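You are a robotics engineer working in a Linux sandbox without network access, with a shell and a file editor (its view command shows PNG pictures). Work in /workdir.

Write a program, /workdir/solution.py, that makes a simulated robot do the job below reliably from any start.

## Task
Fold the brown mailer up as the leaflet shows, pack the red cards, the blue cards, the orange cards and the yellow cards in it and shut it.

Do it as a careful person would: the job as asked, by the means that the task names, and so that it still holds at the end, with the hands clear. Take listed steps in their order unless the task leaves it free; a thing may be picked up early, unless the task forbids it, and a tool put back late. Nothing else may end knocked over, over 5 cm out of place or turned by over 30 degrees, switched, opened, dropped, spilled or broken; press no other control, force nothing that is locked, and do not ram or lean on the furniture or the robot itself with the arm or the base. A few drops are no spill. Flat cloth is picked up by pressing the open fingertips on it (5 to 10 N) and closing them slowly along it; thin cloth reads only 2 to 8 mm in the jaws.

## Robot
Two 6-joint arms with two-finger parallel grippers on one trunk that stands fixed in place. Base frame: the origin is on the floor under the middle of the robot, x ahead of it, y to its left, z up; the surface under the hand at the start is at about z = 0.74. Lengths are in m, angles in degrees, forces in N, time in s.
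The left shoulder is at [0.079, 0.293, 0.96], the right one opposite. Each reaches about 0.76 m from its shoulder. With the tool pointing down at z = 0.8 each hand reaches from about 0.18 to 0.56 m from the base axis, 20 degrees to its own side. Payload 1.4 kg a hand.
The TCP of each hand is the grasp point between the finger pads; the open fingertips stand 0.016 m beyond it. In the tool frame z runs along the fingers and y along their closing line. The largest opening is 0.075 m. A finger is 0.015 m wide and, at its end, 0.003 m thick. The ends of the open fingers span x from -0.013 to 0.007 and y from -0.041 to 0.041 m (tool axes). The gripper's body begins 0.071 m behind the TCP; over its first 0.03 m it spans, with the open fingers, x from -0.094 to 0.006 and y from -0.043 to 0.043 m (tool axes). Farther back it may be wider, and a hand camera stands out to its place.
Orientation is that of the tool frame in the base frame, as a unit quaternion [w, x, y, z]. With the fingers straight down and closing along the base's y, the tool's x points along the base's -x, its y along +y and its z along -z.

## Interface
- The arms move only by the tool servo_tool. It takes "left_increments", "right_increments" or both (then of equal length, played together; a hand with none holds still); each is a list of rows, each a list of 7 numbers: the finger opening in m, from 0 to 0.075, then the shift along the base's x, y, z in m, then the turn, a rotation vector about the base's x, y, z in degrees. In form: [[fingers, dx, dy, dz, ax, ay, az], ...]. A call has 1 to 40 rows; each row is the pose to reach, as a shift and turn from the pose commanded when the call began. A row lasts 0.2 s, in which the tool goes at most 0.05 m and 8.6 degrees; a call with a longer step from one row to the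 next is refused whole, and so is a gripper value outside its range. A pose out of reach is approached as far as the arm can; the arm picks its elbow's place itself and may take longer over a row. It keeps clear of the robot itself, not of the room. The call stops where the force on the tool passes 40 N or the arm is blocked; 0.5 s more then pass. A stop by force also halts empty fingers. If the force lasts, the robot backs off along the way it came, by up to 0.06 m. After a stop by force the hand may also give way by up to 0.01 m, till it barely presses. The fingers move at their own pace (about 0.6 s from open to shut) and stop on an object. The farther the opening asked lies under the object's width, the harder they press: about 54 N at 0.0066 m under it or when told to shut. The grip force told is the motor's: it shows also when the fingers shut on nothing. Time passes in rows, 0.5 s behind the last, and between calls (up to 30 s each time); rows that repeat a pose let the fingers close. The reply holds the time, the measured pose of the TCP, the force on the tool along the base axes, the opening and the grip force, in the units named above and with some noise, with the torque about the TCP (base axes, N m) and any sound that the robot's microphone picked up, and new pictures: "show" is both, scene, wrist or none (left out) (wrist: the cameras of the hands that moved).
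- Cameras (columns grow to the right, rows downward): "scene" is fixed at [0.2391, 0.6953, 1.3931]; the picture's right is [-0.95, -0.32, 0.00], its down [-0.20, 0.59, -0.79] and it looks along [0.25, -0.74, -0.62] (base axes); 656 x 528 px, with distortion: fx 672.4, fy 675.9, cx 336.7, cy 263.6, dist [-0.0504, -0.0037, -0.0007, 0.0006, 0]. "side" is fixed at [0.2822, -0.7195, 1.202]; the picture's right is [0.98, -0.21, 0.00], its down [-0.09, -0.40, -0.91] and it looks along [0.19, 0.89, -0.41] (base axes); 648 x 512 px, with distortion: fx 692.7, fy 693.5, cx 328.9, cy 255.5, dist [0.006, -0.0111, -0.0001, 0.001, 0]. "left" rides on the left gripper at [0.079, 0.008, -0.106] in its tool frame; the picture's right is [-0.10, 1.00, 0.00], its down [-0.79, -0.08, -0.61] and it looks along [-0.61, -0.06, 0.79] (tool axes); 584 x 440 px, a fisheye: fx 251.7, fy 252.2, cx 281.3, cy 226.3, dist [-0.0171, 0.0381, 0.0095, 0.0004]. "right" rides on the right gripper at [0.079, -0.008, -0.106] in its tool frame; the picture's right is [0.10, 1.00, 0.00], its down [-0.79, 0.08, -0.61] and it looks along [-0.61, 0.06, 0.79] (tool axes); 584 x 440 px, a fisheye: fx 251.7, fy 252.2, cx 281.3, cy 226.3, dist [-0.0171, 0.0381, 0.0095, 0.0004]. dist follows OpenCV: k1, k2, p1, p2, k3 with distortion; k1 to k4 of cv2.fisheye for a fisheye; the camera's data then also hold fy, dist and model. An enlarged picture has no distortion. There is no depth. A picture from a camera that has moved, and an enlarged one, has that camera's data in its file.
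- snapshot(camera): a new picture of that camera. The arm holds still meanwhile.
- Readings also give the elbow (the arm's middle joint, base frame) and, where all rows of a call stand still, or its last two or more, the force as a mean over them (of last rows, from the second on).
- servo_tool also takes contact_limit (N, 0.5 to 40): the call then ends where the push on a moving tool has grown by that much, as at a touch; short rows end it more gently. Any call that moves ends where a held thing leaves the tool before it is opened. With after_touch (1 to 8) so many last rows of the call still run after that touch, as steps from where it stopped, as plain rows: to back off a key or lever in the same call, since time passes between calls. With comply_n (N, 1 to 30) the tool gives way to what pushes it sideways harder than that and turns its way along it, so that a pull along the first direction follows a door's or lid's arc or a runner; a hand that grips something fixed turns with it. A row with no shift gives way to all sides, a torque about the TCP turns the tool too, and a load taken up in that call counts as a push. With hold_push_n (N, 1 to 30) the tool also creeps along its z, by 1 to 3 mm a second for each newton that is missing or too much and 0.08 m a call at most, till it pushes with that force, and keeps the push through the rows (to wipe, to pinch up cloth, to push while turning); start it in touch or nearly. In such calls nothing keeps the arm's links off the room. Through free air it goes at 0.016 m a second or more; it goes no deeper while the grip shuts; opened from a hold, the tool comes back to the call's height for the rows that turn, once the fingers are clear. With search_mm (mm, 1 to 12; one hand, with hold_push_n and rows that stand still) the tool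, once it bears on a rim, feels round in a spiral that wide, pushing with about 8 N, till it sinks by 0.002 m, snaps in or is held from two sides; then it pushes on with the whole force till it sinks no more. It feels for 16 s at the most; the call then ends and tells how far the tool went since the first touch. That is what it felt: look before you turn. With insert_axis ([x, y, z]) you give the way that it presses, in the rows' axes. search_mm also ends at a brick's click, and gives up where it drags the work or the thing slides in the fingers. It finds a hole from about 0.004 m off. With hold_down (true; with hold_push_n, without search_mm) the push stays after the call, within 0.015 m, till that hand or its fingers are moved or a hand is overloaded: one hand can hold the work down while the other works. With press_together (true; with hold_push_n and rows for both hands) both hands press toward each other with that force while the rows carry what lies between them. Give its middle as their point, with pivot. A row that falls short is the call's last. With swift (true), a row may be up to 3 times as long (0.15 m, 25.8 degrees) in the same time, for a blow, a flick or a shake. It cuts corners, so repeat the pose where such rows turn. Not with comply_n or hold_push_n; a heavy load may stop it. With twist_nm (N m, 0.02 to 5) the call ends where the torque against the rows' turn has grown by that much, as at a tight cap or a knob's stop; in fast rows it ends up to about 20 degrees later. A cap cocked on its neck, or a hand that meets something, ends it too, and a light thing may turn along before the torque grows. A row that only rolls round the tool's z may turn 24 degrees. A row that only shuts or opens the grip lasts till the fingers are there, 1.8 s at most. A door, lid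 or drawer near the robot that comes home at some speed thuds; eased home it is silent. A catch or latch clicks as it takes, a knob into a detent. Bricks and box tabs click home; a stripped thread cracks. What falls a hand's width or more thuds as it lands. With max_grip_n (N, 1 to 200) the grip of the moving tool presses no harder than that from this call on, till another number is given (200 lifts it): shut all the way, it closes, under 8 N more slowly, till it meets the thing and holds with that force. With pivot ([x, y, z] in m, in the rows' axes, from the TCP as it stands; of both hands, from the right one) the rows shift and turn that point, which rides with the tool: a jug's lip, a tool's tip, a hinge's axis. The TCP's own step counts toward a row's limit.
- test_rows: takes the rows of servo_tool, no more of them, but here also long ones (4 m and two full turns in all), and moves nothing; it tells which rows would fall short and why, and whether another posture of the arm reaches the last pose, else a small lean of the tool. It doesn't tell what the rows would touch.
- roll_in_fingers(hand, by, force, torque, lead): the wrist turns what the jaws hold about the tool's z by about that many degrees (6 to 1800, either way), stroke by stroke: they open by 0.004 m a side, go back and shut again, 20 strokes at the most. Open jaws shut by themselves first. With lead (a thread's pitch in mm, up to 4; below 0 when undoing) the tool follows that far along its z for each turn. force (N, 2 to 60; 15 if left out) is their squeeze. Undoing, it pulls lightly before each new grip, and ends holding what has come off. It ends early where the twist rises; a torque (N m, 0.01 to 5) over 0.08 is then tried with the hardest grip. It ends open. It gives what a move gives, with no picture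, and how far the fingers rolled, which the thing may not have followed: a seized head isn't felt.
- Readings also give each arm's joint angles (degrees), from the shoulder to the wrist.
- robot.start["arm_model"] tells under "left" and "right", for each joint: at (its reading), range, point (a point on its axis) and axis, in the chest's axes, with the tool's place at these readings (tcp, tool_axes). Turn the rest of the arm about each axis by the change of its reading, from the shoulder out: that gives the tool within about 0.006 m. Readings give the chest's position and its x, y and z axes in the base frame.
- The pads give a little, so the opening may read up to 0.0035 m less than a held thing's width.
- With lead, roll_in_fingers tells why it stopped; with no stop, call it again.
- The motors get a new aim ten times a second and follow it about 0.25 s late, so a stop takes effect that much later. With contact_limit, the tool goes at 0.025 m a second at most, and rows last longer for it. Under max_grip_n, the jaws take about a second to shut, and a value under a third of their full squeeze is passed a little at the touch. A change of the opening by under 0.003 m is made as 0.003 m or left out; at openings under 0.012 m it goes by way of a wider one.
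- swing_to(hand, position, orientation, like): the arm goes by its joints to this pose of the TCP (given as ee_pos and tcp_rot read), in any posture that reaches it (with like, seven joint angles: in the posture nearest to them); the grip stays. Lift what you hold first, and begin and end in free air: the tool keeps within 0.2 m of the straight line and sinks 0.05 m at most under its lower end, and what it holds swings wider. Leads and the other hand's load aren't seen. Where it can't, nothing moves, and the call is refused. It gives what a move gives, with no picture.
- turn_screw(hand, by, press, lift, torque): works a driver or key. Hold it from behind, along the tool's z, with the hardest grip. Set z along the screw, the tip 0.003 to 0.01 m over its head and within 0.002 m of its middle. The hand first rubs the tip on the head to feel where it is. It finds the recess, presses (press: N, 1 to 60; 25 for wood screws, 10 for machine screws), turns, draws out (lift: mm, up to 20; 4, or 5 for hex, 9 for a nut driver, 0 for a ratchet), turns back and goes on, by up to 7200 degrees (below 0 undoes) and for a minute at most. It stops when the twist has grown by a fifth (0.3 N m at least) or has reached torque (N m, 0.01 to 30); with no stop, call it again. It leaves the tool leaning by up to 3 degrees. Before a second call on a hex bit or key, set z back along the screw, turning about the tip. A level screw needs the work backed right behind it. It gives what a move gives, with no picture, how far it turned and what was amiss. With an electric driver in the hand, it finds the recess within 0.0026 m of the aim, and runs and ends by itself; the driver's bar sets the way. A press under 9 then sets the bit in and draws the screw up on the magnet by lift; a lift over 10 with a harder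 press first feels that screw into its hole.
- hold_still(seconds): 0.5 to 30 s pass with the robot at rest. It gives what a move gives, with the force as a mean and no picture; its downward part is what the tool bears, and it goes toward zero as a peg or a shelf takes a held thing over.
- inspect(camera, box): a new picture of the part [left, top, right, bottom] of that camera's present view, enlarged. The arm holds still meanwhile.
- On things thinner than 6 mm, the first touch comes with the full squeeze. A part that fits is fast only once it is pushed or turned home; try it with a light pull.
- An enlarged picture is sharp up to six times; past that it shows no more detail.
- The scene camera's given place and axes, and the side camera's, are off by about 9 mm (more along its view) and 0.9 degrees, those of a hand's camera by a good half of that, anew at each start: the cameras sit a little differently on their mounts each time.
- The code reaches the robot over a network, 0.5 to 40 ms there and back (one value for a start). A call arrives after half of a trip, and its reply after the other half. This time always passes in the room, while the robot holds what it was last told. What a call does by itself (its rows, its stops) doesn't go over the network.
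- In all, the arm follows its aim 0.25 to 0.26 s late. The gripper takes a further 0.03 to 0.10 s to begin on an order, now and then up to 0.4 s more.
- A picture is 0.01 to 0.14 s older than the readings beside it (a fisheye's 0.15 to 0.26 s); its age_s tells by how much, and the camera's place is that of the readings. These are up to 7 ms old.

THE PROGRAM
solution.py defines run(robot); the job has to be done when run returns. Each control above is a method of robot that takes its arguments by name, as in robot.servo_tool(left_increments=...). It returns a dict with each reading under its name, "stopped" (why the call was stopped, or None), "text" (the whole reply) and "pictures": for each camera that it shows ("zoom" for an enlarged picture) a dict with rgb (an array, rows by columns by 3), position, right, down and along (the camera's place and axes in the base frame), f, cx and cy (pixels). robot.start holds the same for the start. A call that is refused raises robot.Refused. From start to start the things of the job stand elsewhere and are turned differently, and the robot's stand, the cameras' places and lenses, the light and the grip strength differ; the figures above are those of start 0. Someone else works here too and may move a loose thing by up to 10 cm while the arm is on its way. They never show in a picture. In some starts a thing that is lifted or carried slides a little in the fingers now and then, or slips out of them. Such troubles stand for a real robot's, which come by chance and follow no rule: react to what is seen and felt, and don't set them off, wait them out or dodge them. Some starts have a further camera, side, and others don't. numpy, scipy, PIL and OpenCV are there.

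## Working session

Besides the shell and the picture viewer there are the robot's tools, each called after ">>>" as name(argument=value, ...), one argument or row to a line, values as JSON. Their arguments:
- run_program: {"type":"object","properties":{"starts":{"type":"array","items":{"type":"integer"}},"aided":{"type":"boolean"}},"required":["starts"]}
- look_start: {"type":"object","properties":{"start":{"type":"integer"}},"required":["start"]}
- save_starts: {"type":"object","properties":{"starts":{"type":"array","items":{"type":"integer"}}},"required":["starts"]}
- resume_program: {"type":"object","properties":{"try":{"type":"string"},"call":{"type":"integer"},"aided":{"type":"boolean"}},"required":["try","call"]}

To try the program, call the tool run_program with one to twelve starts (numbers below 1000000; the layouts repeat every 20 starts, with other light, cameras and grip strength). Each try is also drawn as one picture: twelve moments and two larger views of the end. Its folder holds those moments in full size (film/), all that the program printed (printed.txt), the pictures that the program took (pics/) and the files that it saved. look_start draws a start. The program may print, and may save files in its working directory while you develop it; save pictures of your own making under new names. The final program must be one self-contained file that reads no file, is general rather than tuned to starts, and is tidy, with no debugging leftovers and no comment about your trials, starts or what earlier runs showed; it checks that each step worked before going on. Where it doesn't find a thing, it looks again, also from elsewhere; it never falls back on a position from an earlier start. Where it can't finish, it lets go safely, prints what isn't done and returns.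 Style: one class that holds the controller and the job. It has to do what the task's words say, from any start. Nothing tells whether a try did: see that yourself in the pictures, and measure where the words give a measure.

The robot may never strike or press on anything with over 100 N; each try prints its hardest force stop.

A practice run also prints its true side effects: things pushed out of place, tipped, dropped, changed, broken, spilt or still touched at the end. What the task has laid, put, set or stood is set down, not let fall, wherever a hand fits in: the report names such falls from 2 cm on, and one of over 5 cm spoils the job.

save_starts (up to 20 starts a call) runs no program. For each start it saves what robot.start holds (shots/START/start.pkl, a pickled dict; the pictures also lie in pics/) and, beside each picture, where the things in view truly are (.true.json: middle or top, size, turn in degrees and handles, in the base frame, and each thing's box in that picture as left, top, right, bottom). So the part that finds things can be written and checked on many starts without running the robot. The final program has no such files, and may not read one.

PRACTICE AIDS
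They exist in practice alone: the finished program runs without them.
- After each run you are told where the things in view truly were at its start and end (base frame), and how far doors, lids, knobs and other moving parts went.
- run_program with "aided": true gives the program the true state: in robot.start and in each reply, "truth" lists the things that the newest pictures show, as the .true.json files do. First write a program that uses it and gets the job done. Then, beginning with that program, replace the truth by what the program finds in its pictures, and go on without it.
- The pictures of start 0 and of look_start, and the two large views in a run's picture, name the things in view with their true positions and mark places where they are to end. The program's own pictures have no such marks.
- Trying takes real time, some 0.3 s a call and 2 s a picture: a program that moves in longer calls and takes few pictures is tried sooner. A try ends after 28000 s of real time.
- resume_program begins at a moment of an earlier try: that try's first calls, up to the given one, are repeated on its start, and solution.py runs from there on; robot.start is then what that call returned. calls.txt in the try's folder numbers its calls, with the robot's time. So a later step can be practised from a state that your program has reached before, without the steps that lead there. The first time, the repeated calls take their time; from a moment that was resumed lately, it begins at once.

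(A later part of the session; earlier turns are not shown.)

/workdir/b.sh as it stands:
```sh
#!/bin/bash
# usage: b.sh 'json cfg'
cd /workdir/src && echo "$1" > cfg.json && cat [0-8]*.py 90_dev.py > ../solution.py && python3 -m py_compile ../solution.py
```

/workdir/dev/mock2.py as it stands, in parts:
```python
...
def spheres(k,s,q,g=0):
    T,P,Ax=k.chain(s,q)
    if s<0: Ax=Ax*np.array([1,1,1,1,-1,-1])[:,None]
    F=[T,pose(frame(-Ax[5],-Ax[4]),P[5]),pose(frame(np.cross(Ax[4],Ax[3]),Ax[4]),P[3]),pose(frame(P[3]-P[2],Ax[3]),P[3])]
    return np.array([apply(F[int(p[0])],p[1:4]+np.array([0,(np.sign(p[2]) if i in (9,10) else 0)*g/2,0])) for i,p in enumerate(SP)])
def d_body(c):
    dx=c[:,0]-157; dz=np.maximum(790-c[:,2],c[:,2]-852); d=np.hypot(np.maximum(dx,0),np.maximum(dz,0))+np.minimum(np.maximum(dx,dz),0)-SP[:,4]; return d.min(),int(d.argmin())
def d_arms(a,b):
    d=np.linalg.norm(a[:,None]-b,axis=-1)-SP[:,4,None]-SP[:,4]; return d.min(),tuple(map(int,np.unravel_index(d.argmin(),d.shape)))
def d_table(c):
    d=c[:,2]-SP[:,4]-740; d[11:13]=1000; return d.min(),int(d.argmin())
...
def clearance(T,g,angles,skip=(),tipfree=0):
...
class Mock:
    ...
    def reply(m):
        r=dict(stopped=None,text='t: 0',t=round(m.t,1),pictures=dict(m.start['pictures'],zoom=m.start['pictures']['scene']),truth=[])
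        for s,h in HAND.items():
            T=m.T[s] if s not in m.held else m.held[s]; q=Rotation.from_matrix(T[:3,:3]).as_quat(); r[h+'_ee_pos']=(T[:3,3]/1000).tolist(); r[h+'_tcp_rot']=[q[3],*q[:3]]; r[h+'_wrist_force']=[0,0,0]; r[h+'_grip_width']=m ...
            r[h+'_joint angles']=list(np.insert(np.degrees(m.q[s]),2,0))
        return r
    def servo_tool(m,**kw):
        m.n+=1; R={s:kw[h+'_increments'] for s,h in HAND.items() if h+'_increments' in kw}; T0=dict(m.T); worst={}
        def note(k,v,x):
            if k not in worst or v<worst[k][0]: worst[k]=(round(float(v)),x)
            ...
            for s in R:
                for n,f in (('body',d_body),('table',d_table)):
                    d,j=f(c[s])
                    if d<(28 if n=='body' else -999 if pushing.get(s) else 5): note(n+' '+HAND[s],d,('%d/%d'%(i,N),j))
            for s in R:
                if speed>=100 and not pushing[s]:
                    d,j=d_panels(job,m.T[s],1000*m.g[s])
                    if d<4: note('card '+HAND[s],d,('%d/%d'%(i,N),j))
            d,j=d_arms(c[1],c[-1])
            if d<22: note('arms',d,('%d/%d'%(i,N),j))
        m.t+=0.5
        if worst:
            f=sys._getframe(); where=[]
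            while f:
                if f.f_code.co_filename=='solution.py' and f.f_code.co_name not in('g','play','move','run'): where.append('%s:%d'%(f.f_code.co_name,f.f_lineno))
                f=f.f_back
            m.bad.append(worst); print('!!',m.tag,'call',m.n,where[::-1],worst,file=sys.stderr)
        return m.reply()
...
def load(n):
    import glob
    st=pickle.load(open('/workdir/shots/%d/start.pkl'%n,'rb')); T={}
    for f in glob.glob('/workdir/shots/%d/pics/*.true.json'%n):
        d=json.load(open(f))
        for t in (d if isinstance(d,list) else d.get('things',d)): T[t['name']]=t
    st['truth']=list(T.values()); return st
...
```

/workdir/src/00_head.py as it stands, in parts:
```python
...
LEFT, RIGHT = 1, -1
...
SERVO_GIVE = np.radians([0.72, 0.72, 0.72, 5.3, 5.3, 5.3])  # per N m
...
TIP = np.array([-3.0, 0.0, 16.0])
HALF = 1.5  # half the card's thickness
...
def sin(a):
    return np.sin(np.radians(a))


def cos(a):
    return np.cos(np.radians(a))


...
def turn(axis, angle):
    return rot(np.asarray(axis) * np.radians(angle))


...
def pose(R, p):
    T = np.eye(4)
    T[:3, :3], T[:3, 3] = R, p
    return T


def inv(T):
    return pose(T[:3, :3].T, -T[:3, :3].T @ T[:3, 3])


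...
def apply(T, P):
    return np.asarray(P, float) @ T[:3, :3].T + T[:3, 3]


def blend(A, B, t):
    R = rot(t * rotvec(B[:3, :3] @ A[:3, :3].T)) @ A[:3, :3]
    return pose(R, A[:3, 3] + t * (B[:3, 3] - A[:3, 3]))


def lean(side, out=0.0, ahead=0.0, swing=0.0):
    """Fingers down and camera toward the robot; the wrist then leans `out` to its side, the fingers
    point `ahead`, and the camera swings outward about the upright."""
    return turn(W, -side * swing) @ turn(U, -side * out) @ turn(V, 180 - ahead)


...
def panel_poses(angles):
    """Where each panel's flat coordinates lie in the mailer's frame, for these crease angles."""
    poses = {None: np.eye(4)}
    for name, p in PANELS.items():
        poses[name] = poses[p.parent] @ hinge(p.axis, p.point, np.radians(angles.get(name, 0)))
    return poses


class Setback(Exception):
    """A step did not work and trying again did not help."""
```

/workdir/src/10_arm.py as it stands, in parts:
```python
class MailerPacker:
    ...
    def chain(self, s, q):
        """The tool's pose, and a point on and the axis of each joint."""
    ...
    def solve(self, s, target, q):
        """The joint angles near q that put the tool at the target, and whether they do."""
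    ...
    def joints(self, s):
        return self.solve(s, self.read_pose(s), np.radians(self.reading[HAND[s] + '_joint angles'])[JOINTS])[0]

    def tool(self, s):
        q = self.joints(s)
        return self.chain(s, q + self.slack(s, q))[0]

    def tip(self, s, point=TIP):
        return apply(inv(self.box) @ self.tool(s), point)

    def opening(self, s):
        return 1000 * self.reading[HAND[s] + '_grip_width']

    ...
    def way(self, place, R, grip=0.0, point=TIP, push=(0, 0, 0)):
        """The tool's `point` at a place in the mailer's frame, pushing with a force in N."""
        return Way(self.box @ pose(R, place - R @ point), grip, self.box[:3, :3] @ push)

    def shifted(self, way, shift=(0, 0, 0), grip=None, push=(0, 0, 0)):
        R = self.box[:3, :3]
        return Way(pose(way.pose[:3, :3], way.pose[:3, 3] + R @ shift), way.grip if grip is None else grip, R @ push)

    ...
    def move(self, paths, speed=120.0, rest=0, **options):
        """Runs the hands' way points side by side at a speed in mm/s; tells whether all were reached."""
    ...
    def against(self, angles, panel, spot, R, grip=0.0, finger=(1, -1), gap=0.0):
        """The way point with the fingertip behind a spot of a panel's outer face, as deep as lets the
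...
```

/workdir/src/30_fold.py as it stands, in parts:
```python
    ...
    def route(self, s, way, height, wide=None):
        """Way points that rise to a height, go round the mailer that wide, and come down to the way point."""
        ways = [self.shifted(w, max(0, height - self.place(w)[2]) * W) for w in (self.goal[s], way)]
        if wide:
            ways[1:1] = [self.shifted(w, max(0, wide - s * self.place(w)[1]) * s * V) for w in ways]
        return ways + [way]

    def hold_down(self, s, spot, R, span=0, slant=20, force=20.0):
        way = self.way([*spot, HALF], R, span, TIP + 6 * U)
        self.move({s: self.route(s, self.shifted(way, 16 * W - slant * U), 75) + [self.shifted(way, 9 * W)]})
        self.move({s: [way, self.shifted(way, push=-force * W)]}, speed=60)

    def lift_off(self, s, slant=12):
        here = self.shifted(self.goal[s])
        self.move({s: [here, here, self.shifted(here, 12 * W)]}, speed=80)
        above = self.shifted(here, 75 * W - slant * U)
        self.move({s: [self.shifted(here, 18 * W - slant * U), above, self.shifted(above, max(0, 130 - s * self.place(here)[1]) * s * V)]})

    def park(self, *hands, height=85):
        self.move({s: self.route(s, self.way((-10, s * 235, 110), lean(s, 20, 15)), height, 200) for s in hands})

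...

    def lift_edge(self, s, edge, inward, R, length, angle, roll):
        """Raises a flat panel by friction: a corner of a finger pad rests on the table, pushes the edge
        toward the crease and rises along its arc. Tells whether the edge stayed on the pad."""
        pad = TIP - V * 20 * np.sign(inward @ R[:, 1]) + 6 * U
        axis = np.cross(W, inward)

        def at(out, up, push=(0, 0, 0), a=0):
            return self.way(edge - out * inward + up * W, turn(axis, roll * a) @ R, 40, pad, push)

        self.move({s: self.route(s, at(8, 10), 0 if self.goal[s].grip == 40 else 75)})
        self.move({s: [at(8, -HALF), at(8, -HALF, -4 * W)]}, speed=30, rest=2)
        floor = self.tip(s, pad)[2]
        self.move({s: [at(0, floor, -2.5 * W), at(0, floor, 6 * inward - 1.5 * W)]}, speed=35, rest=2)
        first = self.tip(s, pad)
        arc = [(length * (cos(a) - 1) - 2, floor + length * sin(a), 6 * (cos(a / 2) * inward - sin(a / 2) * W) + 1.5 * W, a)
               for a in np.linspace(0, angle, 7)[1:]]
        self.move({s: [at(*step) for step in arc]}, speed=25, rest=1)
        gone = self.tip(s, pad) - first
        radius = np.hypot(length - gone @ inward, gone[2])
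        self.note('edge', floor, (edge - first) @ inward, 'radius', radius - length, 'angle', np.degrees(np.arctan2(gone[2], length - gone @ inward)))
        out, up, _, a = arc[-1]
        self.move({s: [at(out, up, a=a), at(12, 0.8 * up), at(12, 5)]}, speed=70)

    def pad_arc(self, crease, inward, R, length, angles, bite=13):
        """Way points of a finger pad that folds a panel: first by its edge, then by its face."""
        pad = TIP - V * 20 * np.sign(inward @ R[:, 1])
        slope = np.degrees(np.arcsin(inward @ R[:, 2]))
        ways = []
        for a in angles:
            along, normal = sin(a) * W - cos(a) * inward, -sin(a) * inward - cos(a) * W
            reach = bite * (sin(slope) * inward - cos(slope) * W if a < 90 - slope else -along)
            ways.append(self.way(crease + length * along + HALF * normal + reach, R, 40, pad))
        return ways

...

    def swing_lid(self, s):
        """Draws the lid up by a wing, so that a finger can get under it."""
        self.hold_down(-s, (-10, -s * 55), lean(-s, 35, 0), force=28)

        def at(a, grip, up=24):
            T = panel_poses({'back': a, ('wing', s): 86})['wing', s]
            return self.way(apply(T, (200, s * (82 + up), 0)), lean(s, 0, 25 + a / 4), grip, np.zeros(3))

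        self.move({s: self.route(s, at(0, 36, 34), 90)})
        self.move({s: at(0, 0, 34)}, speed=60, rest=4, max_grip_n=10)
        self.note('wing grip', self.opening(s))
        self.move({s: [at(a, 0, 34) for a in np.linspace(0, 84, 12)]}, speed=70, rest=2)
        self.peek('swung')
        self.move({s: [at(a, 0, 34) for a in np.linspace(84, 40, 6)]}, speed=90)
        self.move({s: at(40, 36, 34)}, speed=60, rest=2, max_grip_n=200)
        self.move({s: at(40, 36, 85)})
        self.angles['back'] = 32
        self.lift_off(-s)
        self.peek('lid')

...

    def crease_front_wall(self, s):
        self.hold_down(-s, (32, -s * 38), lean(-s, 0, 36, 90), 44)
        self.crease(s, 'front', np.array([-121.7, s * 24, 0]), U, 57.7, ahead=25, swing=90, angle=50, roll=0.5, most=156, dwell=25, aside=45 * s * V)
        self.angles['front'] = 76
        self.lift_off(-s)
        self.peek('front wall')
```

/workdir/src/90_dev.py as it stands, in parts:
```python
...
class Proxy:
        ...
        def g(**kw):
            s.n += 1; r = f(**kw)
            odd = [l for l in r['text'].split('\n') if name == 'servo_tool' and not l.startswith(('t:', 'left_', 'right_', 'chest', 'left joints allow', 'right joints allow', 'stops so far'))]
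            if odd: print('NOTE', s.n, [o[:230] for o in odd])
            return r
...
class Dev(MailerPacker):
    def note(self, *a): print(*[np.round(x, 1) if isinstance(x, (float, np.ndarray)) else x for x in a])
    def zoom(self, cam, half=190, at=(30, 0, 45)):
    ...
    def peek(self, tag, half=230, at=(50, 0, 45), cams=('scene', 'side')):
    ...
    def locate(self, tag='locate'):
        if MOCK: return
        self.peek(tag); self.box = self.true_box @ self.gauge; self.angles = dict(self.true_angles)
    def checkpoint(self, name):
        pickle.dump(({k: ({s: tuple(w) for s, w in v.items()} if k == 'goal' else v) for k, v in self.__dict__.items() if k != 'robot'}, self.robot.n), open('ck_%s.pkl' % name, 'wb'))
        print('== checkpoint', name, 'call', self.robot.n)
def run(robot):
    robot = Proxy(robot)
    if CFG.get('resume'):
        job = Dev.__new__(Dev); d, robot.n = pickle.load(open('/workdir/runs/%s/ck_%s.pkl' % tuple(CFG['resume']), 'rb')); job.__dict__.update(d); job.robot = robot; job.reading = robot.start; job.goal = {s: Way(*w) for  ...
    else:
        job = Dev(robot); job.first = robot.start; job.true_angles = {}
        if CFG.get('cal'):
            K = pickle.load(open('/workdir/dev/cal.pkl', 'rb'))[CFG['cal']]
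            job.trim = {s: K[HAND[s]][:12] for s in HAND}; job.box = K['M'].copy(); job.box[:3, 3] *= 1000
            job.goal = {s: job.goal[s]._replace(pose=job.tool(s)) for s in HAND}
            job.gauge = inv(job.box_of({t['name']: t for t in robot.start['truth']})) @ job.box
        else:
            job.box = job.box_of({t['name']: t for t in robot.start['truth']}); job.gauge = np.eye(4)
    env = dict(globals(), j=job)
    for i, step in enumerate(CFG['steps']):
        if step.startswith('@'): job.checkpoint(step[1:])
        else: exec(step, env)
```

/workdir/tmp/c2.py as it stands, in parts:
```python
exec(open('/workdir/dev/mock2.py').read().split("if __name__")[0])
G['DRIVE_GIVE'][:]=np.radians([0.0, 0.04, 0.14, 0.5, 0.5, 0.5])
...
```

```bash
cd /workdir; python3 - <<'E'
p='src/30_fold.py'; t=open(p).read()
a=t.index("    def lift_edge("); b=t.index("    def pad_arc(")
t=t[:a]+'''    def pinch_up(self, s, edge, inward, R, length, force, angle=32):
        """Raises a flat panel with one hand: one fingertip presses on the card beyond the crease while
        the other squeezes the panel's edge and rolls it up. Tells whether the edge stayed on the pad."""
        across, axis = V * np.sign(inward @ R[:, 1]), np.cross(W, inward)
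        foot = edge + 70 * inward + HALF * W

        def reach(a):
            return foot - edge - length * ((1 - cos(a)) * inward + sin(a) * W) + HALF * W

        def at(a, grip, push=0.0, more=0):
            d = reach(a)
            roll = np.degrees(np.arctan2(-d[2], d @ inward)) + more
            span = 75 if grip == 75 else np.linalg.norm(d)
            return self.way(foot, turn(axis, roll) @ R, grip, TIP + 6 * U + across * span / 2, -push * W)

        self.move({s: self.route(s, self.shifted(at(0, 75), 10 * W), 0 if self.goal[s].grip == 75 else 75)})
        self.move({s: [at(0, 75), at(0, 75, force)]}, speed=50, rest=1)
        self.move({s: at(0, 20, force)}, speed=400, rest=7, max_grip_n=0.65 * force)
        first = self.opening(s)
        if first > length:
            self.move({s: [at(a, 20, force, 5) for a in np.linspace(0, angle, 5)[1:]]}, speed=50, rest=1)
        held = self.opening(s) > length - 6
        self.note('pinch', first, self.opening(s), self.tip(s, TIP + 6 * U - across * self.opening(s) / 2)[2])
        self.move({s: self.goal[s]._replace(grip=75)}, speed=400, rest=3, max_grip_n=200)
        loose = self.shifted(self.goal[s])
        self.move({s: [loose, self.shifted(loose, 12 * W - 6 * inward), self.shifted(at(0, 75), 40 * W - 8 * inward)]}, speed=80)
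        return held

'''+t[b:]
a=t.index("    def pad_arc("); b=t.index("    def swing_lid(")
t=t[:a]+'''    def pad_arc(self, crease, inward, R, length, angles, push=0.0, bite=13):
        """Way points of a finger pad that folds a panel: first by its edge, then by its face."""
        pad = TIP - V * 20 * np.sign(inward @ R[:, 1])
        slope = np.degrees(np.arcsin(inward @ R[:, 2]))
        ways = []
        for a in angles:
            along, normal = sin(a) * W - cos(a) * inward, -sin(a) * inward - cos(a) * W
            reach = bite * (sin(slope) * inward - cos(slope) * W if a < 90 - slope else -along)
            place = crease + length * along + HALF * normal + reach
            ways.append(self.way(place + max(0, 2 - place[2]) * W, R, 40, pad, -push * normal * (a > 15)))
        return ways

    def crease(self, s, edge, inward, length, hold, ahead, swing=0, force=20, most=174, press=5, dwell=0, aside=0):
        """Lifts a flat panel, folds it right over and presses it, so that it stands as upright as card will."""
        if not any(self.pinch_up(s, edge, inward, lean(s, 0, ahead, swing), length, force) for _ in range(4)):
            raise Setback('a panel could not be lifted off the table')
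        self.locate('pinched')
        R, line = lean(s, -20 if swing else 20, ahead, swing), edge + length * inward + aside
        arc = self.pad_arc(line, inward, R, length, np.linspace(10, most, 15), push=2.5)
        self.move({s: [self.shifted(arc[0], 25 * W - 22 * inward), self.shifted(arc[0], 4 * W - 10 * inward)]}, speed=90)
        self.hold_down(-s, *hold)
        self.move({s: [self.shifted(arc[0], -6 * inward)] + arc + [self.shifted(arc[-1], push=-press * W)]}, speed=50, rest=2)
        self.peek('pressed')
        self.dev_hook(s, arc[-1])
        if dwell:
            self.robot.hold_still(seconds=dwell)
        back = self.pad_arc(line, inward, R, length, np.linspace(most, 60, 7))
        self.move({s: back + [self.shifted(back[-1], 48 * W - 8 * inward)]}, speed=80)
        self.lift_off(-s)

    def crease_wing(self, s):
        self.crease(s, np.array([200, s * 130, 0]), -s * V, 48, ((200, -s * 45), lean(-s, 25, 30)), ahead=33)
        self.angles['wing', s] = 82
        self.peek('wing')

    def crease_inner_wall(self, s):
        self.crease(s, np.array([0, s * 213.2, 0]), -s * V, 61, ((-10, -s * 50), lean(-s, 0, 20, 90), 36, 12), ahead=15)
        self.angles.update({('top', s): 78, ('inner', s): 9})
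        self.peek('inner')

    def crease_front_wall(self, s):
        self.crease(s, np.array([-121.7, s * 40, 0]), U, 57.7, ((30, -s * 45), lean(-s, 0, 36, 90), 36), ahead=20, swing=90, force=26,
                    most=150, aside=20 * s * V)
        self.angles['front'] = 76
        self.peek('front wall')

'''+t[b:]
a=t.rindex("    def crease_front_wall(")
t=t[:a]
open(p,'w').write(t)
p='src/90_dev.py'; t=open(p).read()
t=t.replace("    def note(self","    def dev_hook(self, *a): pass\n    def note(self")
open(p,'w').write(t)
p='dev/mock2.py'; t=open(p).read()
t=t.replace("r[h+'_grip_width']=m.g[s]","r[h+'_grip_width']=.066 if abs(m.g[s]-.02)<1e-6 else m.g[s]")
open(p,'w').write(t)
E
cat > src/x1.txt <<'E'
def hook(s,w):
    for F in (12,22):
        j.move({s:j.shifted(w,push=-F*W)},speed=50,rest=2); j.peek('F%d'%F)
    j.checkpoint('pressed')
    for i in range(3):
        j.robot.hold_still(seconds=30); j.peek('dwell')
j.dev_hook=hook
j.crease_front_wall(LEFT)
del j.dev_hook
j.park(LEFT,RIGHT)
for t in (1,15,30,30):
    j.robot.hold_still(seconds=t); j.peek('rest')
E
sed -i "s/for k, v in self.__dict__.items() if k != 'robot'/for k, v in self.__dict__.items() if k not in ('robot', 'dev_hook')/" src/90_dev.py
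./b.sh '{"cal":14,"resume":["029_start14","slid"],"before":["j.box=pose(np.eye(3),[395,10,741.5])"],"steps":["exec(open(\"/workdir/src/x1.txt\").read())","@front"]}'; python3 dev/mock2.py 14
```

```text
dry run done: 23 calls 44 s
```

>>> resume_program(
  try="029_start14",
  call=61,
  aided=true,
)

```text
start 14: the program ran to its end; ended at 318 s after 47 calls; force stops 0; side effects: none; picture: runs/032_start14/film.png
truly, at the start (base frame, m): brown mailer middle [0.387, -0.012, 0.741], turned -91.0 degrees; red cards middle [0.493, 0.213, 0.749], turned 0.0 degrees; brown mailer inside top [0.391, -0.012, 0.743], turned -91.0 degrees; blue cards middle [0.595, -0.2, 0.749], turned 2.0 degrees; orange cards middle [0.585, 0.191, 0.749], turned 10.0 degrees; yellow cards middle [0.673, -0.243, 0.749], turned -17.0 degrees; pink ticket roll middle [0.288, -0.433, 0.755], turned -65.0 degrees; pink ticket roll middle [0.36, -0.432, 0.755], turned -15.0 degrees; pink ticket roll middle [0.422, -0.388, 0.755], turned 10.0 degrees; pink ticket roll middle [0.284, -0.36, 0.755], turned -90.0 degrees; pink ticket roll middle [0.356, -0.358, 0.755], turned -40.0 degrees; peg stand middle [0.547, -0.39, 0.767], turned -90.0 degrees; brown mailer right inner wall middle [0.384, -0.198, 0.741], turned to 0.0 degrees (shut 90.0, open 0.0); brown mailer left inner wall middle [0.391, 0.175, 0.741], turned to 0.0 degrees (shut 90.0, open 0.0); brown mailer right wall top middle [0.385, -0.167, 0.741], turned to 0.0 degrees (shut 90.0, open 0.0); brown mailer left wall top middle [0.39, 0.143, 0.741], turned to 0.0 degrees (shut 90.0, open 0.0)
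truly, at the end (base frame, m): brown mailer middle [0.425, 0.006, 0.742], turned -103.0 degrees; red cards middle [0.551, 0.204, 0.749], turned 4.0 degrees; brown mailer inside top [0.429, 0.005, 0.743], turned -103.0 degrees; blue cards middle [0.595, -0.2, 0.749], turned 2.0 degrees; orange cards middle [0.597, 0.191, 0.749], turned 4.0 degrees; yellow cards middle [0.673, -0.243, 0.749], turned -17.0 degrees; brown mailer right inner wall middle [0.384, -0.176, 0.742], turned to -0.0 degrees (shut 90.0, open 0.0); brown mailer right wall top middle [0.391, -0.145, 0.742], turned to -0.0 degrees (shut 90.0, open 0.0); brown mailer left front ear middle [0.362, 0.142, 0.749], turned to 0.0 degrees (shut 90.0, open 0.0); brown mailer left inner wall middle [0.466, 0.188, 0.742], turned to 0.1 degrees (shut 90.0, open 0.0); pink ticket roll middle [0.356, -0.358, 0.755], turned -40.0 degrees; brown mailer left wall top middle [0.459, 0.157, 0.742], turned to 0.1 degrees (shut 90.0, open 0.0); brown mailer right outer wall middle [0.398, -0.113, 0.742], turned to 0.0 degrees (shut 90.0, open 0.0); brown mailer right back ear middle [0.486, -0.129, 0.751], turned to 0.0 degrees (shut 90.0, open 0.0); brown mailer left outer wall middle [0.452, 0.126, 0.742], turned to 0.1 degrees (shut 90.0, open 0.0); pink ticket roll middle [0.422, -0.388, 0.755], turned 10.0 degrees
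truly, parts that move: brown mailer right inner wall turns from 90 (shut) to 0 (open) degrees: 0 at the start, 0 to 0 on the way, -0 at the end; brown mailer left inner wall turns from 90 (shut) to 0 (open) degrees: 0 at the start, 0 to 0.1 on the way, 0.1 at the end; brown mailer right wall top turns from 90 (shut) to 0 (open) degrees: 0 at the start, 0 to 0 on the way, -0 at the end; brown mailer left wall top turns from 90 (shut) to 0 (open) degrees: 0 at the start, 0 to 0.1 on the way, 0.1 at the end; brown mailer right outer wall turns from 90 (shut) to 0 (open) degrees: 0 at the start, 0 to 0.1 on the way, 0 at the end; brown mailer left outer wall turns from 90 (shut) to 0 (open) degrees: 0 at the start, 0 to 0.1 on the way, 0.1 at the end; brown mailer right front ear turns from 90 (shut) to 0 (open) degrees: 0 at the start, 0 to 0 on the way, 0 at the end; brown mailer left front ear turns from 90 (shut) to 0 (open) degrees: 0 at the start, 0 to 0 on the way, 0 at the end
pinch 67.3 62.5 26.8
#69 t118 pinched: back 21 front 13 off [-2.1  0.1  0. ] -0.0 tilt 0
#75 t131 pressed: back 21 front 8 off [25.9  1.1  0. ] -13.0 tilt 0
#78 t133 F12: back 21 front 8 off [26.   1.1  0. ] -13.1 tilt 0
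#81 t134 F22: back 21 front 8 off [26.   1.1  0. ] -13.1 tilt 0
== checkpoint pressed call 81
#84 t134 dwell: back 21 front 8 off [26.  1.  0.] -13.1 tilt 0
#87 t134 dwell: back 21 front 8 off [26.  1.  0.] -13.1 tilt 0
#90 t134 dwell: back 21 front 8 off [26.  1.  0.] -13.1 tilt 0
#95 t234 front wall: back 21 front 17 wR 73 off [25.8  1.5  0. ] -13.3 tilt 0
#99 t239 rest:  off [25.8  1.6  0. ] -13.3 tilt 0
#102 t239 rest:  off [25.8  1.6  0. ] -13.3 tilt 0
#105 t239 rest:  off [25.8  1.6  0. ] -13.3 tilt 0
#108 t239 rest:  off [25.8  1.6  0. ] -13.3 tilt 0
== checkpoint front call 108
```

```bash
cd /workdir; ls runs/032_start14/pics | head -30 | tr '\n' ' '; ls runs/032_start14/film; sed -n 62,78p runs/032_start14/calls.txt | tr '\n' ';'; cat tmp/mont.py; python3 tmp/mont.py tmp/m1.png 2 1 $(ls runs/032_start14/pics/*zoom.png | head -4)
```

```text
081_zoom.json 081_zoom.png 090_zoom.json 090_zoom.png 091_zoom.json 091_zoom.png 098_zoom.json 098_zoom.png 099_zoom.json 099_zoom.png 101_zoom.json 101_zoom.png 102_zoom.json 102_zoom.png 104_zoom.json 104_zoom.png 105_zoom.json 105_zoom.png 108_zoom.json 108_zoom.png 109_zoom.json 109_zoom.png 112_zoom.json 112_zoom.png 113_zoom.json 113_zoom.png 116_zoom.json 116_zoom.png 117_zoom.json 117_zoom.png 00_104s.png
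01_110s.png
02_116s.png
03_124s.png
04_131s.png
05_165s.png
06_226s.png
07_239s.png
08_256s.png
09_287s.png
10_317s.png
11_318s.png
62 107.6 s servo_tool;63 109.7 s servo_tool;64 111.8 s servo_tool;65 114.2 s servo_tool;66 115.8 s servo_tool;67 118.4 s servo_tool;68 118.5 s inspect;69 118.5 s inspect;70 120.1 s servo_tool;71 124.5 s servo_tool;72 126.0 s servo_tool;73 131.4 s servo_tool;74 131.4 s inspect;75 131.5 s inspect;76 132.8 s servo_tool;77 132.9 s inspect;78 132.9 s inspect;import sys, cv2, numpy as np
def mont(files, cols, out, scale=1.0, labels=None):
    ims=[]
    for i,f in enumerate(files):
        im=cv2.imread(f) if isinstance(f,str) else f
        if im is None: im=np.zeros((100,100,3),np.uint8)
        if scale!=1: im=cv2.resize(im,None,fx=scale,fy=scale,interpolation=cv2.INTER_AREA)
        im=im.copy()
        if labels is not None: cv2.putText(im,str(labels[i]),(5,20),cv2.FONT_HERSHEY_SIMPLEX,0.6,(0,255,255),2)
        ims.append(im)
    h=max(i.shape[0] for i in ims); w=max(i.shape[1] for i in ims)
    rows=(len(ims)+cols-1)//cols
    M=np.zeros((rows*h,cols*w,3),np.uint8)
    for k,im in enumerate(ims):
        M[(k//cols)*h:(k//cols)*h+im.shape[0],(k%cols)*w:(k%cols)*w+im.shape[1]]=im
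    cv2.imwrite(out,M)
if __name__=='__main__':
    mont(sys.argv[4:],int(sys.argv[2]),sys.argv[1],float(sys.argv[3]),[f.split('/')[-1][:-4] for f in sys.argv[4:]])
```

View /workdir/tmp/m1.png

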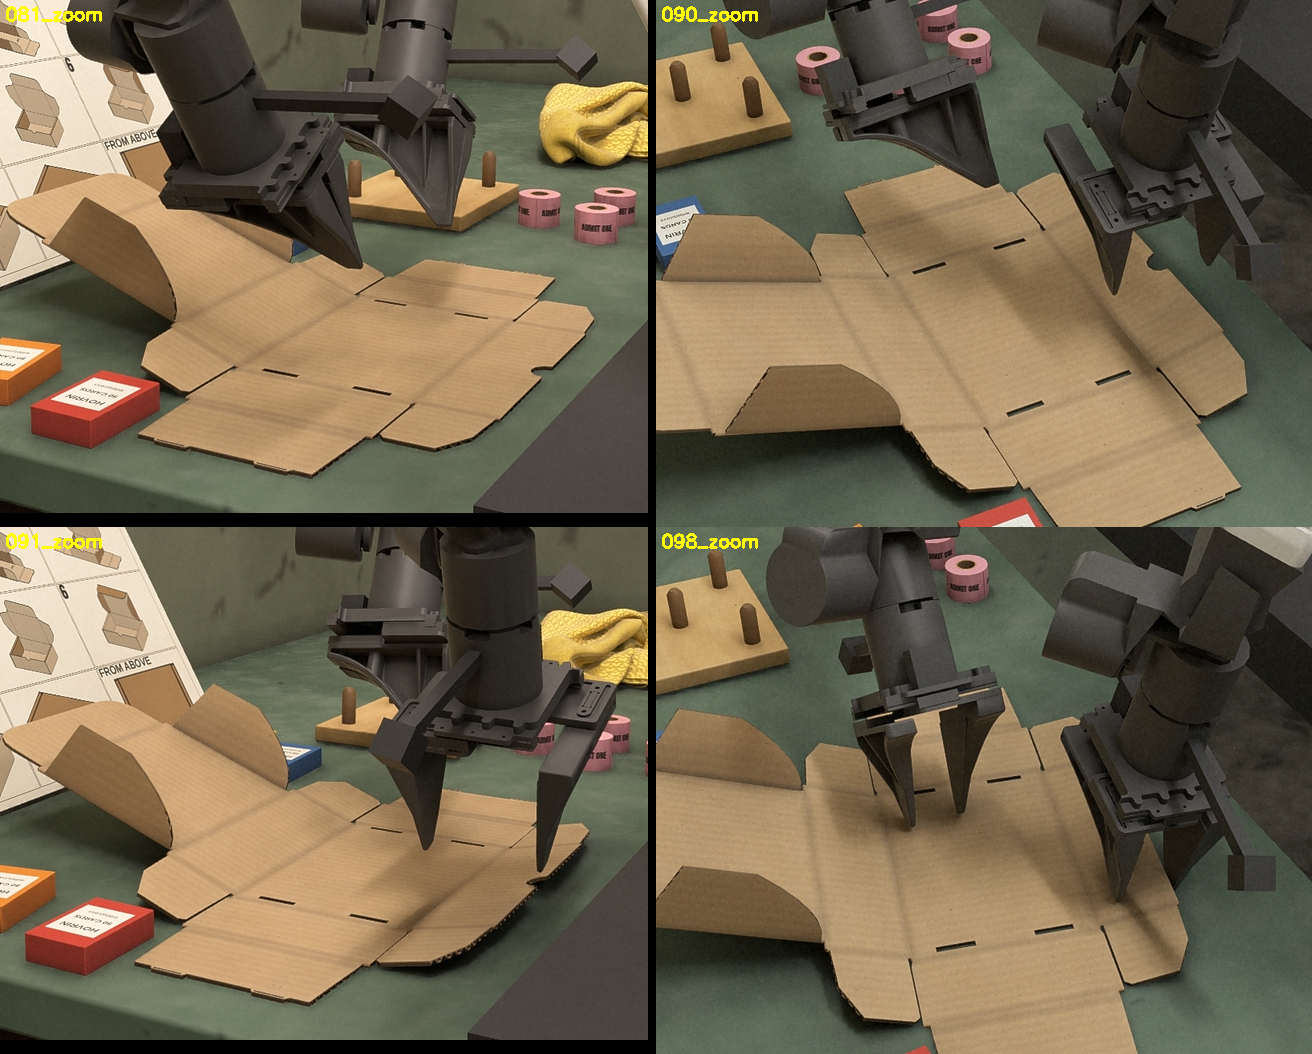

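```bash
cd /workdir; python3 - <<'E'
p='src/10_arm.py'; t=open(p).read()
t=t.replace('''    def opening(self, s):''','''    def load(self, s):
        """The force with which the fingertips push, from how far the joints trail their aims."""
        q = self.joints(s)
        T, points, axes = self.chain(s, q)
        levers = np.cross(axes, apply(T, TIP) - points) / 1000
        weights = 1 / np.array([3, 3, 3, 1, 1, 1])
        torque = (self.solve(s, self.aim[s], q)[0] - q) / SERVO_GIVE
        return self.box[:3, :3].T @ np.linalg.lstsq(levers * weights[:, None], torque * weights, rcond=None)[0]

    def opening(self, s):''')
open(p,'w').write(t)
p='dev/mock2.py'; t=open(p).read()
t=t.replace("""            d,j=d_arms(c[1],c[-1])
""","""            d,j=d_arms(c[1],c[-1])
            for s,Th in m.held.items():
                if s not in R:
                    d2,j2=d_arms(spheres(m.k,s,m.k.solve(s,Th,m.q[s])[0],1000*m.g[s]),c[-s])
                    if d2<d: d,j=d2,j2+('held',)
""")
open(p,'w').write(t)
p='src/90_dev.py'; t=open(p).read()
t=t.replace("            return r\n        return g","            if name == 'hold_still' and hasattr(s, 'job'): s.job.reading = r\n            return r\n        return g").replace("    env = dict(globals(), j=job)","    env = dict(globals(), j=job); robot.job = job")
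open(p,'w').write(t)
E
cat > src/x1.txt <<'E'
s=LEFT; edge=np.array([-121.7,40,0])
j.pinch_up(s,edge,U,lean(s,0,20,90),57.7,26,36); j.locate()
R=lean(s,-18,30,90); line=np.array([-64,22,0])
arc=lambda A,T:j.pad_arc(line,U,R,57.7,A,push=T)
w=arc([12],0)[0]
j.move({s:[j.shifted(w,25*W-22*U),j.shifted(w,4*W-10*U)]},speed=90)
j.hold_down(-s,(25,-22),lean(-s,0,36,90),36,force=25)
j.move({s:[j.shifted(w,-6*U),w]},speed=50)
last=12
for a,T in ((24,3),(36,5),(50,6),(65,6),(80,6),(100,6),(120,6),(140,6)):
    j.move({s:arc([(a+last)/2,a],T)},speed=50); last=a
    print(a,T,'load',j.load(s),'hold',j.load(-s),end=' '); j.peek('',cams=('side',))
w=arc([145],0)[0]
for F in (10,20):
    j.move({s:j.shifted(w,push=-F*W+3*U)},speed=50,rest=2); print(j.load(s),end=' '); j.peek('F%d'%F)
j.checkpoint('pressed')
for i in range(3):
    j.robot.hold_still(seconds=30); print(j.load(s),end=' '); j.peek('dwell',cams=('side',))
for a in (140,125,110,95,80,60):
    j.move({s:arc([a],0)},speed=50); print(a,j.load(s),end=' '); j.peek('',cams=('side',))
j.move({s:j.shifted(j.goal[s],48*W-8*U)},speed=80)
j.lift_off(-s); j.park(LEFT,RIGHT)
for t in (1,15,30,30):
    j.robot.hold_still(seconds=t); j.peek('rest')
E
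./b.sh '{"cal":14,"resume":["029_start14","slid"],"before":["j.box=pose(np.eye(3),[395,10,741.5])"],"steps":["exec(open(\"/workdir/src/x1.txt\").read())","@front"]}'; python3 dev/mock2.py 14
```

```text
dry run done: 37 calls 52 s!! 14 call 17 [] {'arms': (21, ('1/2', (6, 8, 'held')))}
!! 14 call 18 [] {'arms': (12, ('1/2', (6, 8, 'held')))}
!! 14 call 19 [] {'arms': (21, ('0/4', (6, 6, 'held')))}
!! 14 call 24 [] {'arms': (19, ('4/5', (6, 8, 'held')))}
```

```bash
cd /workdir; sed -i 's/lean(s,-18,30,90)/lean(s,-18,38,90)/; s/(25,-22),lean(-s,0,36,90)/(30,-26),lean(-s,0,38,90)/' src/x1.txt; ./b.sh "$(cat src/cfg.json)"; python3 dev/mock2.py 14
```

```text
dry run done: 37 calls 52 s
```

>>> resume_program(
  try="029_start14",
  call=61,
  aided=true,
)

```text
start 14: the program ran to its end; ended at 327 s after 68 calls; force stops 0; side effects: none; picture: runs/033_start14/film.png
truly, at the start (base frame, m): brown mailer middle [0.387, -0.012, 0.741], turned -91.0 degrees; red cards middle [0.493, 0.213, 0.749], turned 0.0 degrees; brown mailer inside top [0.391, -0.012, 0.743], turned -91.0 degrees; blue cards middle [0.595, -0.2, 0.749], turned 2.0 degrees; orange cards middle [0.585, 0.191, 0.749], turned 10.0 degrees; yellow cards middle [0.673, -0.243, 0.749], turned -17.0 degrees; pink ticket roll middle [0.288, -0.433, 0.755], turned -65.0 degrees; pink ticket roll middle [0.36, -0.432, 0.755], turned -15.0 degrees; pink ticket roll middle [0.422, -0.388, 0.755], turned 10.0 degrees; pink ticket roll middle [0.284, -0.36, 0.755], turned -90.0 degrees; pink ticket roll middle [0.356, -0.358, 0.755], turned -40.0 degrees; peg stand middle [0.547, -0.39, 0.767], turned -90.0 degrees; brown mailer right inner wall middle [0.384, -0.198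, 0.741], turned to 0.0 degrees (shut 90.0, open 0.0); brown mailer left inner wall middle [0.391, 0.175, 0.741], turned to 0.0 degrees (shut 90.0, open 0.0); brown mailer right wall top middle [0.385, -0.167, 0.741], turned to 0.0 degrees (shut 90.0, open 0.0); brown mailer left wall top middle [0.39, 0.143, 0.741], turned to 0.0 degrees (shut 90.0, open 0.0)
truly, at the end (base frame, m): brown mailer middle [0.4, 0.007, 0.742], turned -90.0 degrees; red cards middle [0.493, 0.213, 0.749], turned 0.0 degrees; brown mailer inside top [0.404, 0.007, 0.743], turned -90.0 degrees; blue cards middle [0.595, -0.2, 0.749], turned 2.0 degrees; orange cards middle [0.585, 0.191, 0.749], turned 10.0 degrees; yellow cards middle [0.673, -0.243, 0.749], turned -17.0 degrees; brown mailer right inner wall middle [0.401, -0.18, 0.742], turned to -0.0 degrees (shut 90.0, open 0.0); brown mailer left inner wall middle [0.398, 0.193, 0.742], turned to -0.0 degrees (shut 90.0, open 0.0); brown mailer right wall top middle [0.401, -0.148, 0.742], turned to -0.0 degrees (shut 90.0, open 0.0); brown mailer left wall top middle [0.398, 0.161, 0.742], turned to -0.0 degrees (shut 90.0, open 0.0); pink ticket roll middle [0.356, -0.358, 0.755], turned -40.0 degrees; brown mailer right outer wall middle [0.401, -0.116, 0.742], turned to 0.0 degrees (shut 90.0, open 0.0); brown mailer right front ear middle [0.321, -0.106, 0.771], turned to -39.6 degrees (shut 90.0, open 0.0); brown mailer left outer wall middle [0.399, 0.129, 0.742], turned to 0.0 degrees (shut 90.0, open 0.0); brown mailer left front ear middle [0.319, 0.118, 0.771], turned to -39.6 degrees (shut 90.0, open 0.0); pink ticket roll middle [0.422, -0.388, 0.755], turned 10.0 degrees
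truly, parts that move: brown mailer right inner wall turns from 90 (shut) to 0 (open) degrees: 0 at the start, 0 to 0 on the way, -0 at the end; brown mailer left inner wall turns from 90 (shut) to 0 (open) degrees: 0 at the start, 0 to 0 on the way, -0 at the end; brown mailer right wall top turns from 90 (shut) to 0 (open) degrees: 0 at the start, 0 to 0 on the way, -0 at the end; brown mailer left wall top turns from 90 (shut) to 0 (open) degrees: 0 at the start, 0 to 0 on the way, -0 at the end; brown mailer right outer wall turns from 90 (shut) to 0 (open) degrees: 0 at the start, 0 to 0.1 on the way, 0 at the end; brown mailer left outer wall turns from 90 (shut) to 0 (open) degrees: 0 at the start, 0 to 0 on the way, 0 at the end; brown mailer right front ear turns from 90 (shut) to 0 (open) degrees: 0 at the start, -69.8 to 0 on the way, -39.6 at the end; brown mailer left front ear turns from 90 (shut) to 0 (open) degrees: 0 at the start, -69.8 to 0 on the way, -39.6 at the end
pinch 67.1 58.3 28.4
#69 t119 locate: back 21 front 15 off [-1.3  0.   0. ] -0.0 tilt 0
24 3 load [ 2.7 -1.1  0.2] hold [  0.1  -0.3 -25. ] #75 t129 : back 21 front 16 off [ 0.2 -0.4  0. ] 0.2 tilt 0
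36 5 load [ 4.9 -1.7  1.2] hold [  0.1  -0.3 -25. ] #77 t130 : back 21 front 27 off [ 0.2 -0.4  0. ] 0.2 tilt 0
50 6 load [ 8.5 -4.6 -2.9] hold [  0.1  -0.3 -25. ] #79 t131 : back 21 front 42 off [ 0.2 -0.4  0. ] 0.2 tilt 0
65 6 load [ 8.1 -3.6 -2.5] hold [  0.1  -0.3 -25. ] #81 t132 : back 21 front 66 off [ 0.1 -0.5  0. ] 0.2 tilt 0
80 6 load [ 5.9 -1.6 -0.8] hold [  0.1  -0.3 -25. ] #83 t133 : back 21 front 90 off [ 0.1 -0.5  0. ] 0.2 tilt 0
100 6 load [ 5.6 -0.5 -1.3] hold [  0.1  -0.3 -25.1] #85 t134 : back 21 front 107 off [ 0.1 -0.5  0. ] 0.2 tilt 0
120 6 load [ 5.2 -0.2 -3.2] hold [  0.1  -0.3 -25.1] #87 t135 : back 21 front 125 off [ 0.1 -0.5  0. ] 0.2 tilt 0
140 6 load [ 7.1 -3.  -9.5] hold [  0.1  -0.3 -25.1] #89 t136 : back 21 feL -4 feR -4 front 137 off [ 0.1 -0.5  0. ] 0.2 tilt 0
[  6.1  -2.6 -14.8] #92 t138 F10: back 21 feL -15 feR -15 front 142 off [ 0.1 -0.5  0. ] 0.2 tilt 0
[  3.9   0.7 -20.2] #95 t139 F20: back 21 feL -28 feR -28 front 147 off [ 0.1 -0.5  0. ] 0.2 tilt 0
== checkpoint pressed call 95
[  0.5   4.2 -13.8] #97 t170 dwell: back 21 feL -69 feR -69 front 158 off [-0. -0.  0.] 0.0 tilt 0
[  0.5   4.2 -13.7] #99 t200 dwell: back 21 feL -69 feR -69 front 158 off [-0. -0.  0.] 0.0 tilt 0
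[  0.6   4.1 -13.8] #101 t231 dwell: back 21 feL -70 feR -70 front 158 off [-0. -0.  0.] 0.0 tilt 0
140 [-0.6  1.3  2. ] #103 t232 : back 21 feL -46 feR -46 front 148 off [-0. -0.  0.] 0.0 tilt 0
125 [-0.2  1.   1.2] #105 t233 : back 21 feL -40 feR -40 front 130 off [-0. -0.  0.] 0.0 tilt 0
110 [-0.5  1.4  1.7] #107 t234 : back 21 feL -40 feR -40 front 113 off [-0. -0.  0.] 0.0 tilt 0
95 [-1.8  2.3  3.6] #109 t235 : back 21 feL -40 feR -40 front 99 off [0. 0. 0.] -0.0 tilt 0
80 [-1.1  1.4  2.2] #111 t236 : back 21 feL -40 feR -40 front 95 off [0. 0. 0.] -0.0 tilt 0
60 [-1.2  1.9  2.9] #113 t237 : back 21 feL -40 feR -40 front 95 off [0. 0. 0.] -0.0 tilt 0
#120 t250 rest: feL -40 feR -40 off [-0.1  0.2  0. ] -0.0 tilt 0
#123 t266 rest: feL -40 feR -40 off [-0.1  0.2  0. ] -0.0 tilt 0
#126 t296 rest: feL -40 feR -40 off [-0.1  0.2  0. ] -0.0 tilt 0
#129 t327 rest: feL -40 feR -40 off [-0.1  0.2  0. ] -0.0 tilt 0
== checkpoint front call 129
```

```bash
cd /workdir; cat > tmp/c3.py <<'E'
exec(open('/workdir/dev/mock2.py').read().split("if __name__")[0])
import itertools
m=Mock(load(14)); j=m.k; j.box=pose(np.eye(3),[395,10,741.5])
def ik(s,T,q=None):
    if q is None:
        q=j.joints(s); T0=j.tool(s)
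        for t in np.linspace(0,1,7)[1:-1]: q,_=j.solve(s,blend(T0,T,t),q)
    q,ok=j.solve(s,T,q); lim=j.arm[s]['range']
    return q,(np.degrees(np.minimum(q-lim[:,0],lim[:,1]-q)).min() if ok else -99)
def score(s,w,A,skip,q=None):
    c,what=clearance(inv(j.box)@w.pose,w.grip,A,skip=skip)
    if c<0: return c,what,None
    q,mg=ik(s,w.pose,q); sp=spheres(j,s,q,w.grip)
    return min((c,what),(mg*1.5-6,'ik'),(d_table(sp)[0],'table'),(d_body(sp)[0]-22,'body'),key=lambda x:x[0])+(q,)
if __name__=='sol' or True:
  if len(sys.argv)>1:
    s=LEFT; kind=sys.argv[1]; k=1 if kind=='back' else -1; name=(kind+' ear',s)
    A={('wing',1):88,('wing',-1):88,'front':86,'back':86}
    for e in (0,45,90,115,135,150):
        res=[]
        for out,ah,sw in itertools.product((-15,0,15,30,45,55),(-15,0,15,30,45),(0,30,60,90)):
            R=lean(s,out,ah,sw); B={**A,name:e}
            w=j.against(B,name,(k*(64+22),s*(90+46)),R)
            c,what,_=score(s,w,B,(name,))
            tipd=-(apply(inv(panel_poses(B)[name]),j.place(w))[2])
            res.append((round(min(c,25)),-round(tipd),out,ah,sw))
        res=[r for r in res if r[1]>-16]; res.sort(reverse=True); print(e,res[:12])
E
python3 tmp/c3.py back; python3 tmp/c3.py front
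```

```text
0 [(25, -5, 15, 45, 90), (25, -8, 55, 15, 30), (25, -8, 45, 15, 30), (25, -8, 30, 30, 60), (25, -9, 55, 0, 0), (25, -9, 45, 45, 60), (25, -9, 45, 0, 0), (25, -9, 15, 0, 30), (25, -9, 0, 45, 90), (25, -10, 30, 0, 0), (25, -10, 15, 0, 0), (25, -11, 55, 30, 30)]
45 [(25, -4, 45, 30, 60), (25, -4, 30, 45, 60), (25, -4, 15, 45, 60), (25, -5, 45, 45, 60), (25, -6, 55, 15, 30), (25, -6, 55, -15, 0), (25, -6, 45, 15, 30), (25, -6, 45, -15, 0), (25, -6, 30, 15, 30), (25, -6, 15, 45, 90), (25, -7, 55, 30, 30), (25, -7, 55, 0, 0)]
90 [(25, -3, 55, 30, 30), (25, -3, 55, 0, 0), (25, -4, 55, 45, 30), (25, -4, 55, 15, 0), (25, -4, 45, 45, 30), (25, -4, 45, 30, 30), (25, -4, 45, 15, 0), (25, -4, 30, 45, 30), (25, -6, 55, 30, 0), (25, -6, 45, 30, 0), (24, -4, 55, 45, 60), (24, -5, 45, 45, 60)]
115 [(25, -3, 55, 30, 0), (23, -4, 55, 45, 30), (22, -4, 55, 15, 0), (20, -3, 45, 30, 0), (18, -4, 45, 45, 30), (15, -4, 45, 15, 0), (15, -5, 55, 30, 30), (11, -4, 45, 45, 0), (11, -5, 55, 0, 0), (10, -4, 30, 45, 0), (9, -5, 45, 30, 30), (8, -5, 55, 45, 60)]
135 [(15, -4, 55, 30, 0), (13, -3, 45, 45, 0), (10, -3, 55, 45, 0), (10, -5, 55, 45, 30), (10, -6, 55, 15, 0), (7, -5, 45, 30, 0), (7, -10, -15, 45, 0), (5, -14, -15, 0, 90), (4, -5, 45, 45, 30), (3, -6, -15, 45, 30), (2, -6, 55, 30, 30), (2, -6, 45, 15, 0)]
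150 [(17, -9, -15, 0, 90), (15, -8, -15, 45, 0), (12, -4, 55, 45, 0), (10, -11, -15, -15, 90), (6, -5, 55, 30, 0), (3, -4, 45, 45, 0), (2, -6, 55, 45, 30), (2, -7, 55, 15, 0), (1, -6, -15, 45, 30), (0, -4, -15, 45, 90), (0, -6, -15, 45, 60), (0, -14, 55, 30, 30)]
0 [(25, -5, -15, 45, 90), (25, -5, -15, 30, 90), (25, -7, -15, 30, 60), (25, -9, 0, 45, 90), (25, -10, 0, 30, 90), (25, -14, 15, 45, 60), (25, -14, 0, 30, 60), (21, -4, -15, 15, 90), (20, -11, 0, 15, 90), (19, -9, 0, 45, 60), (18, -12, -15, 15, 60), (9, -5, -15, 45, 60)]
45 [(25, -6, 55, 15, 0), (25, -6, 45, 45, 30), (25, -6, 45, 15, 0), (25, -6, 30, 45, 30), (25, -6, 15, 45, 30), (25, -6, -15, 45, 90), (25, -7, 55, 30, 30), (25, -7, 0, 45, 60), (25, -8, 55, 0, 0), (25, -8, 45, 30, 30), (25, -8, 30, 15, 0), (25, -8, 15, 45, 60)]
90 [(25, -4, 55, 45, 30), (25, -4, 55, 15, 0), (25, -4, 45, 45, 30), (25, -4, 45, 30, 30), (25, -4, 45, 15, 0), (25, -4, 30, 45, 30), (25, -5, 45, 45, 60), (25, -6, 55, 30, 0), (25, -6, 45, 30, 0), (25, -6, -15, 45, 90), (25, -12, -15, 30, 90), (22, -5, 30, 30, 0)]
115 [(25, -6, 55, 45, 30), (25, -7, 55, 15, 0), (25, -7, 45, 15, 0), (22, -8, -15, 45, 90), (21, -6, 45, 45, 30), (19, -8, 55, 30, 0), (18, -8, 45, 30, 0), (16, -5, 45, 30, 30), (16, -7, 30, 30, 0), (14, -5, 55, 30, 30), (12, -6, 30, 45, 30), (10, -13, -15, 45, 60)]
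135 [(21, -8, 55, 15, 0), (18, -8, 45, 15, 0), (15, -11, -15, 45, 90), (14, -8, 55, 45, 30), (12, -7, 55, 30, 30), (12, -7, 0, 30, 60), (12, -9, 0, 15, 60), (12, -9, 0, 0, 60), (11, -6, 0, 45, 90), (10, -8, 55, 30, 0), (10, -14, 30, 30, 0), (9, -8, 45, 45, 30)]
150 [(21, -13, 0, 0, 90), (18, -9, 15, 0, 90), (17, -7, 0, 0, 60), (17, -13, -15, -15, 60), (16, -9, 0, 30, 90), (15, -12, 0, 15, 90), (15, -14, 0, -15, 90), (14, -7, 0, -15, 60), (13, -10, 0, 15, 60), (12, -6, 0, 45, 90), (12, -8, 55, 15, 0), (12, -15, -15, 0, 30)]
```

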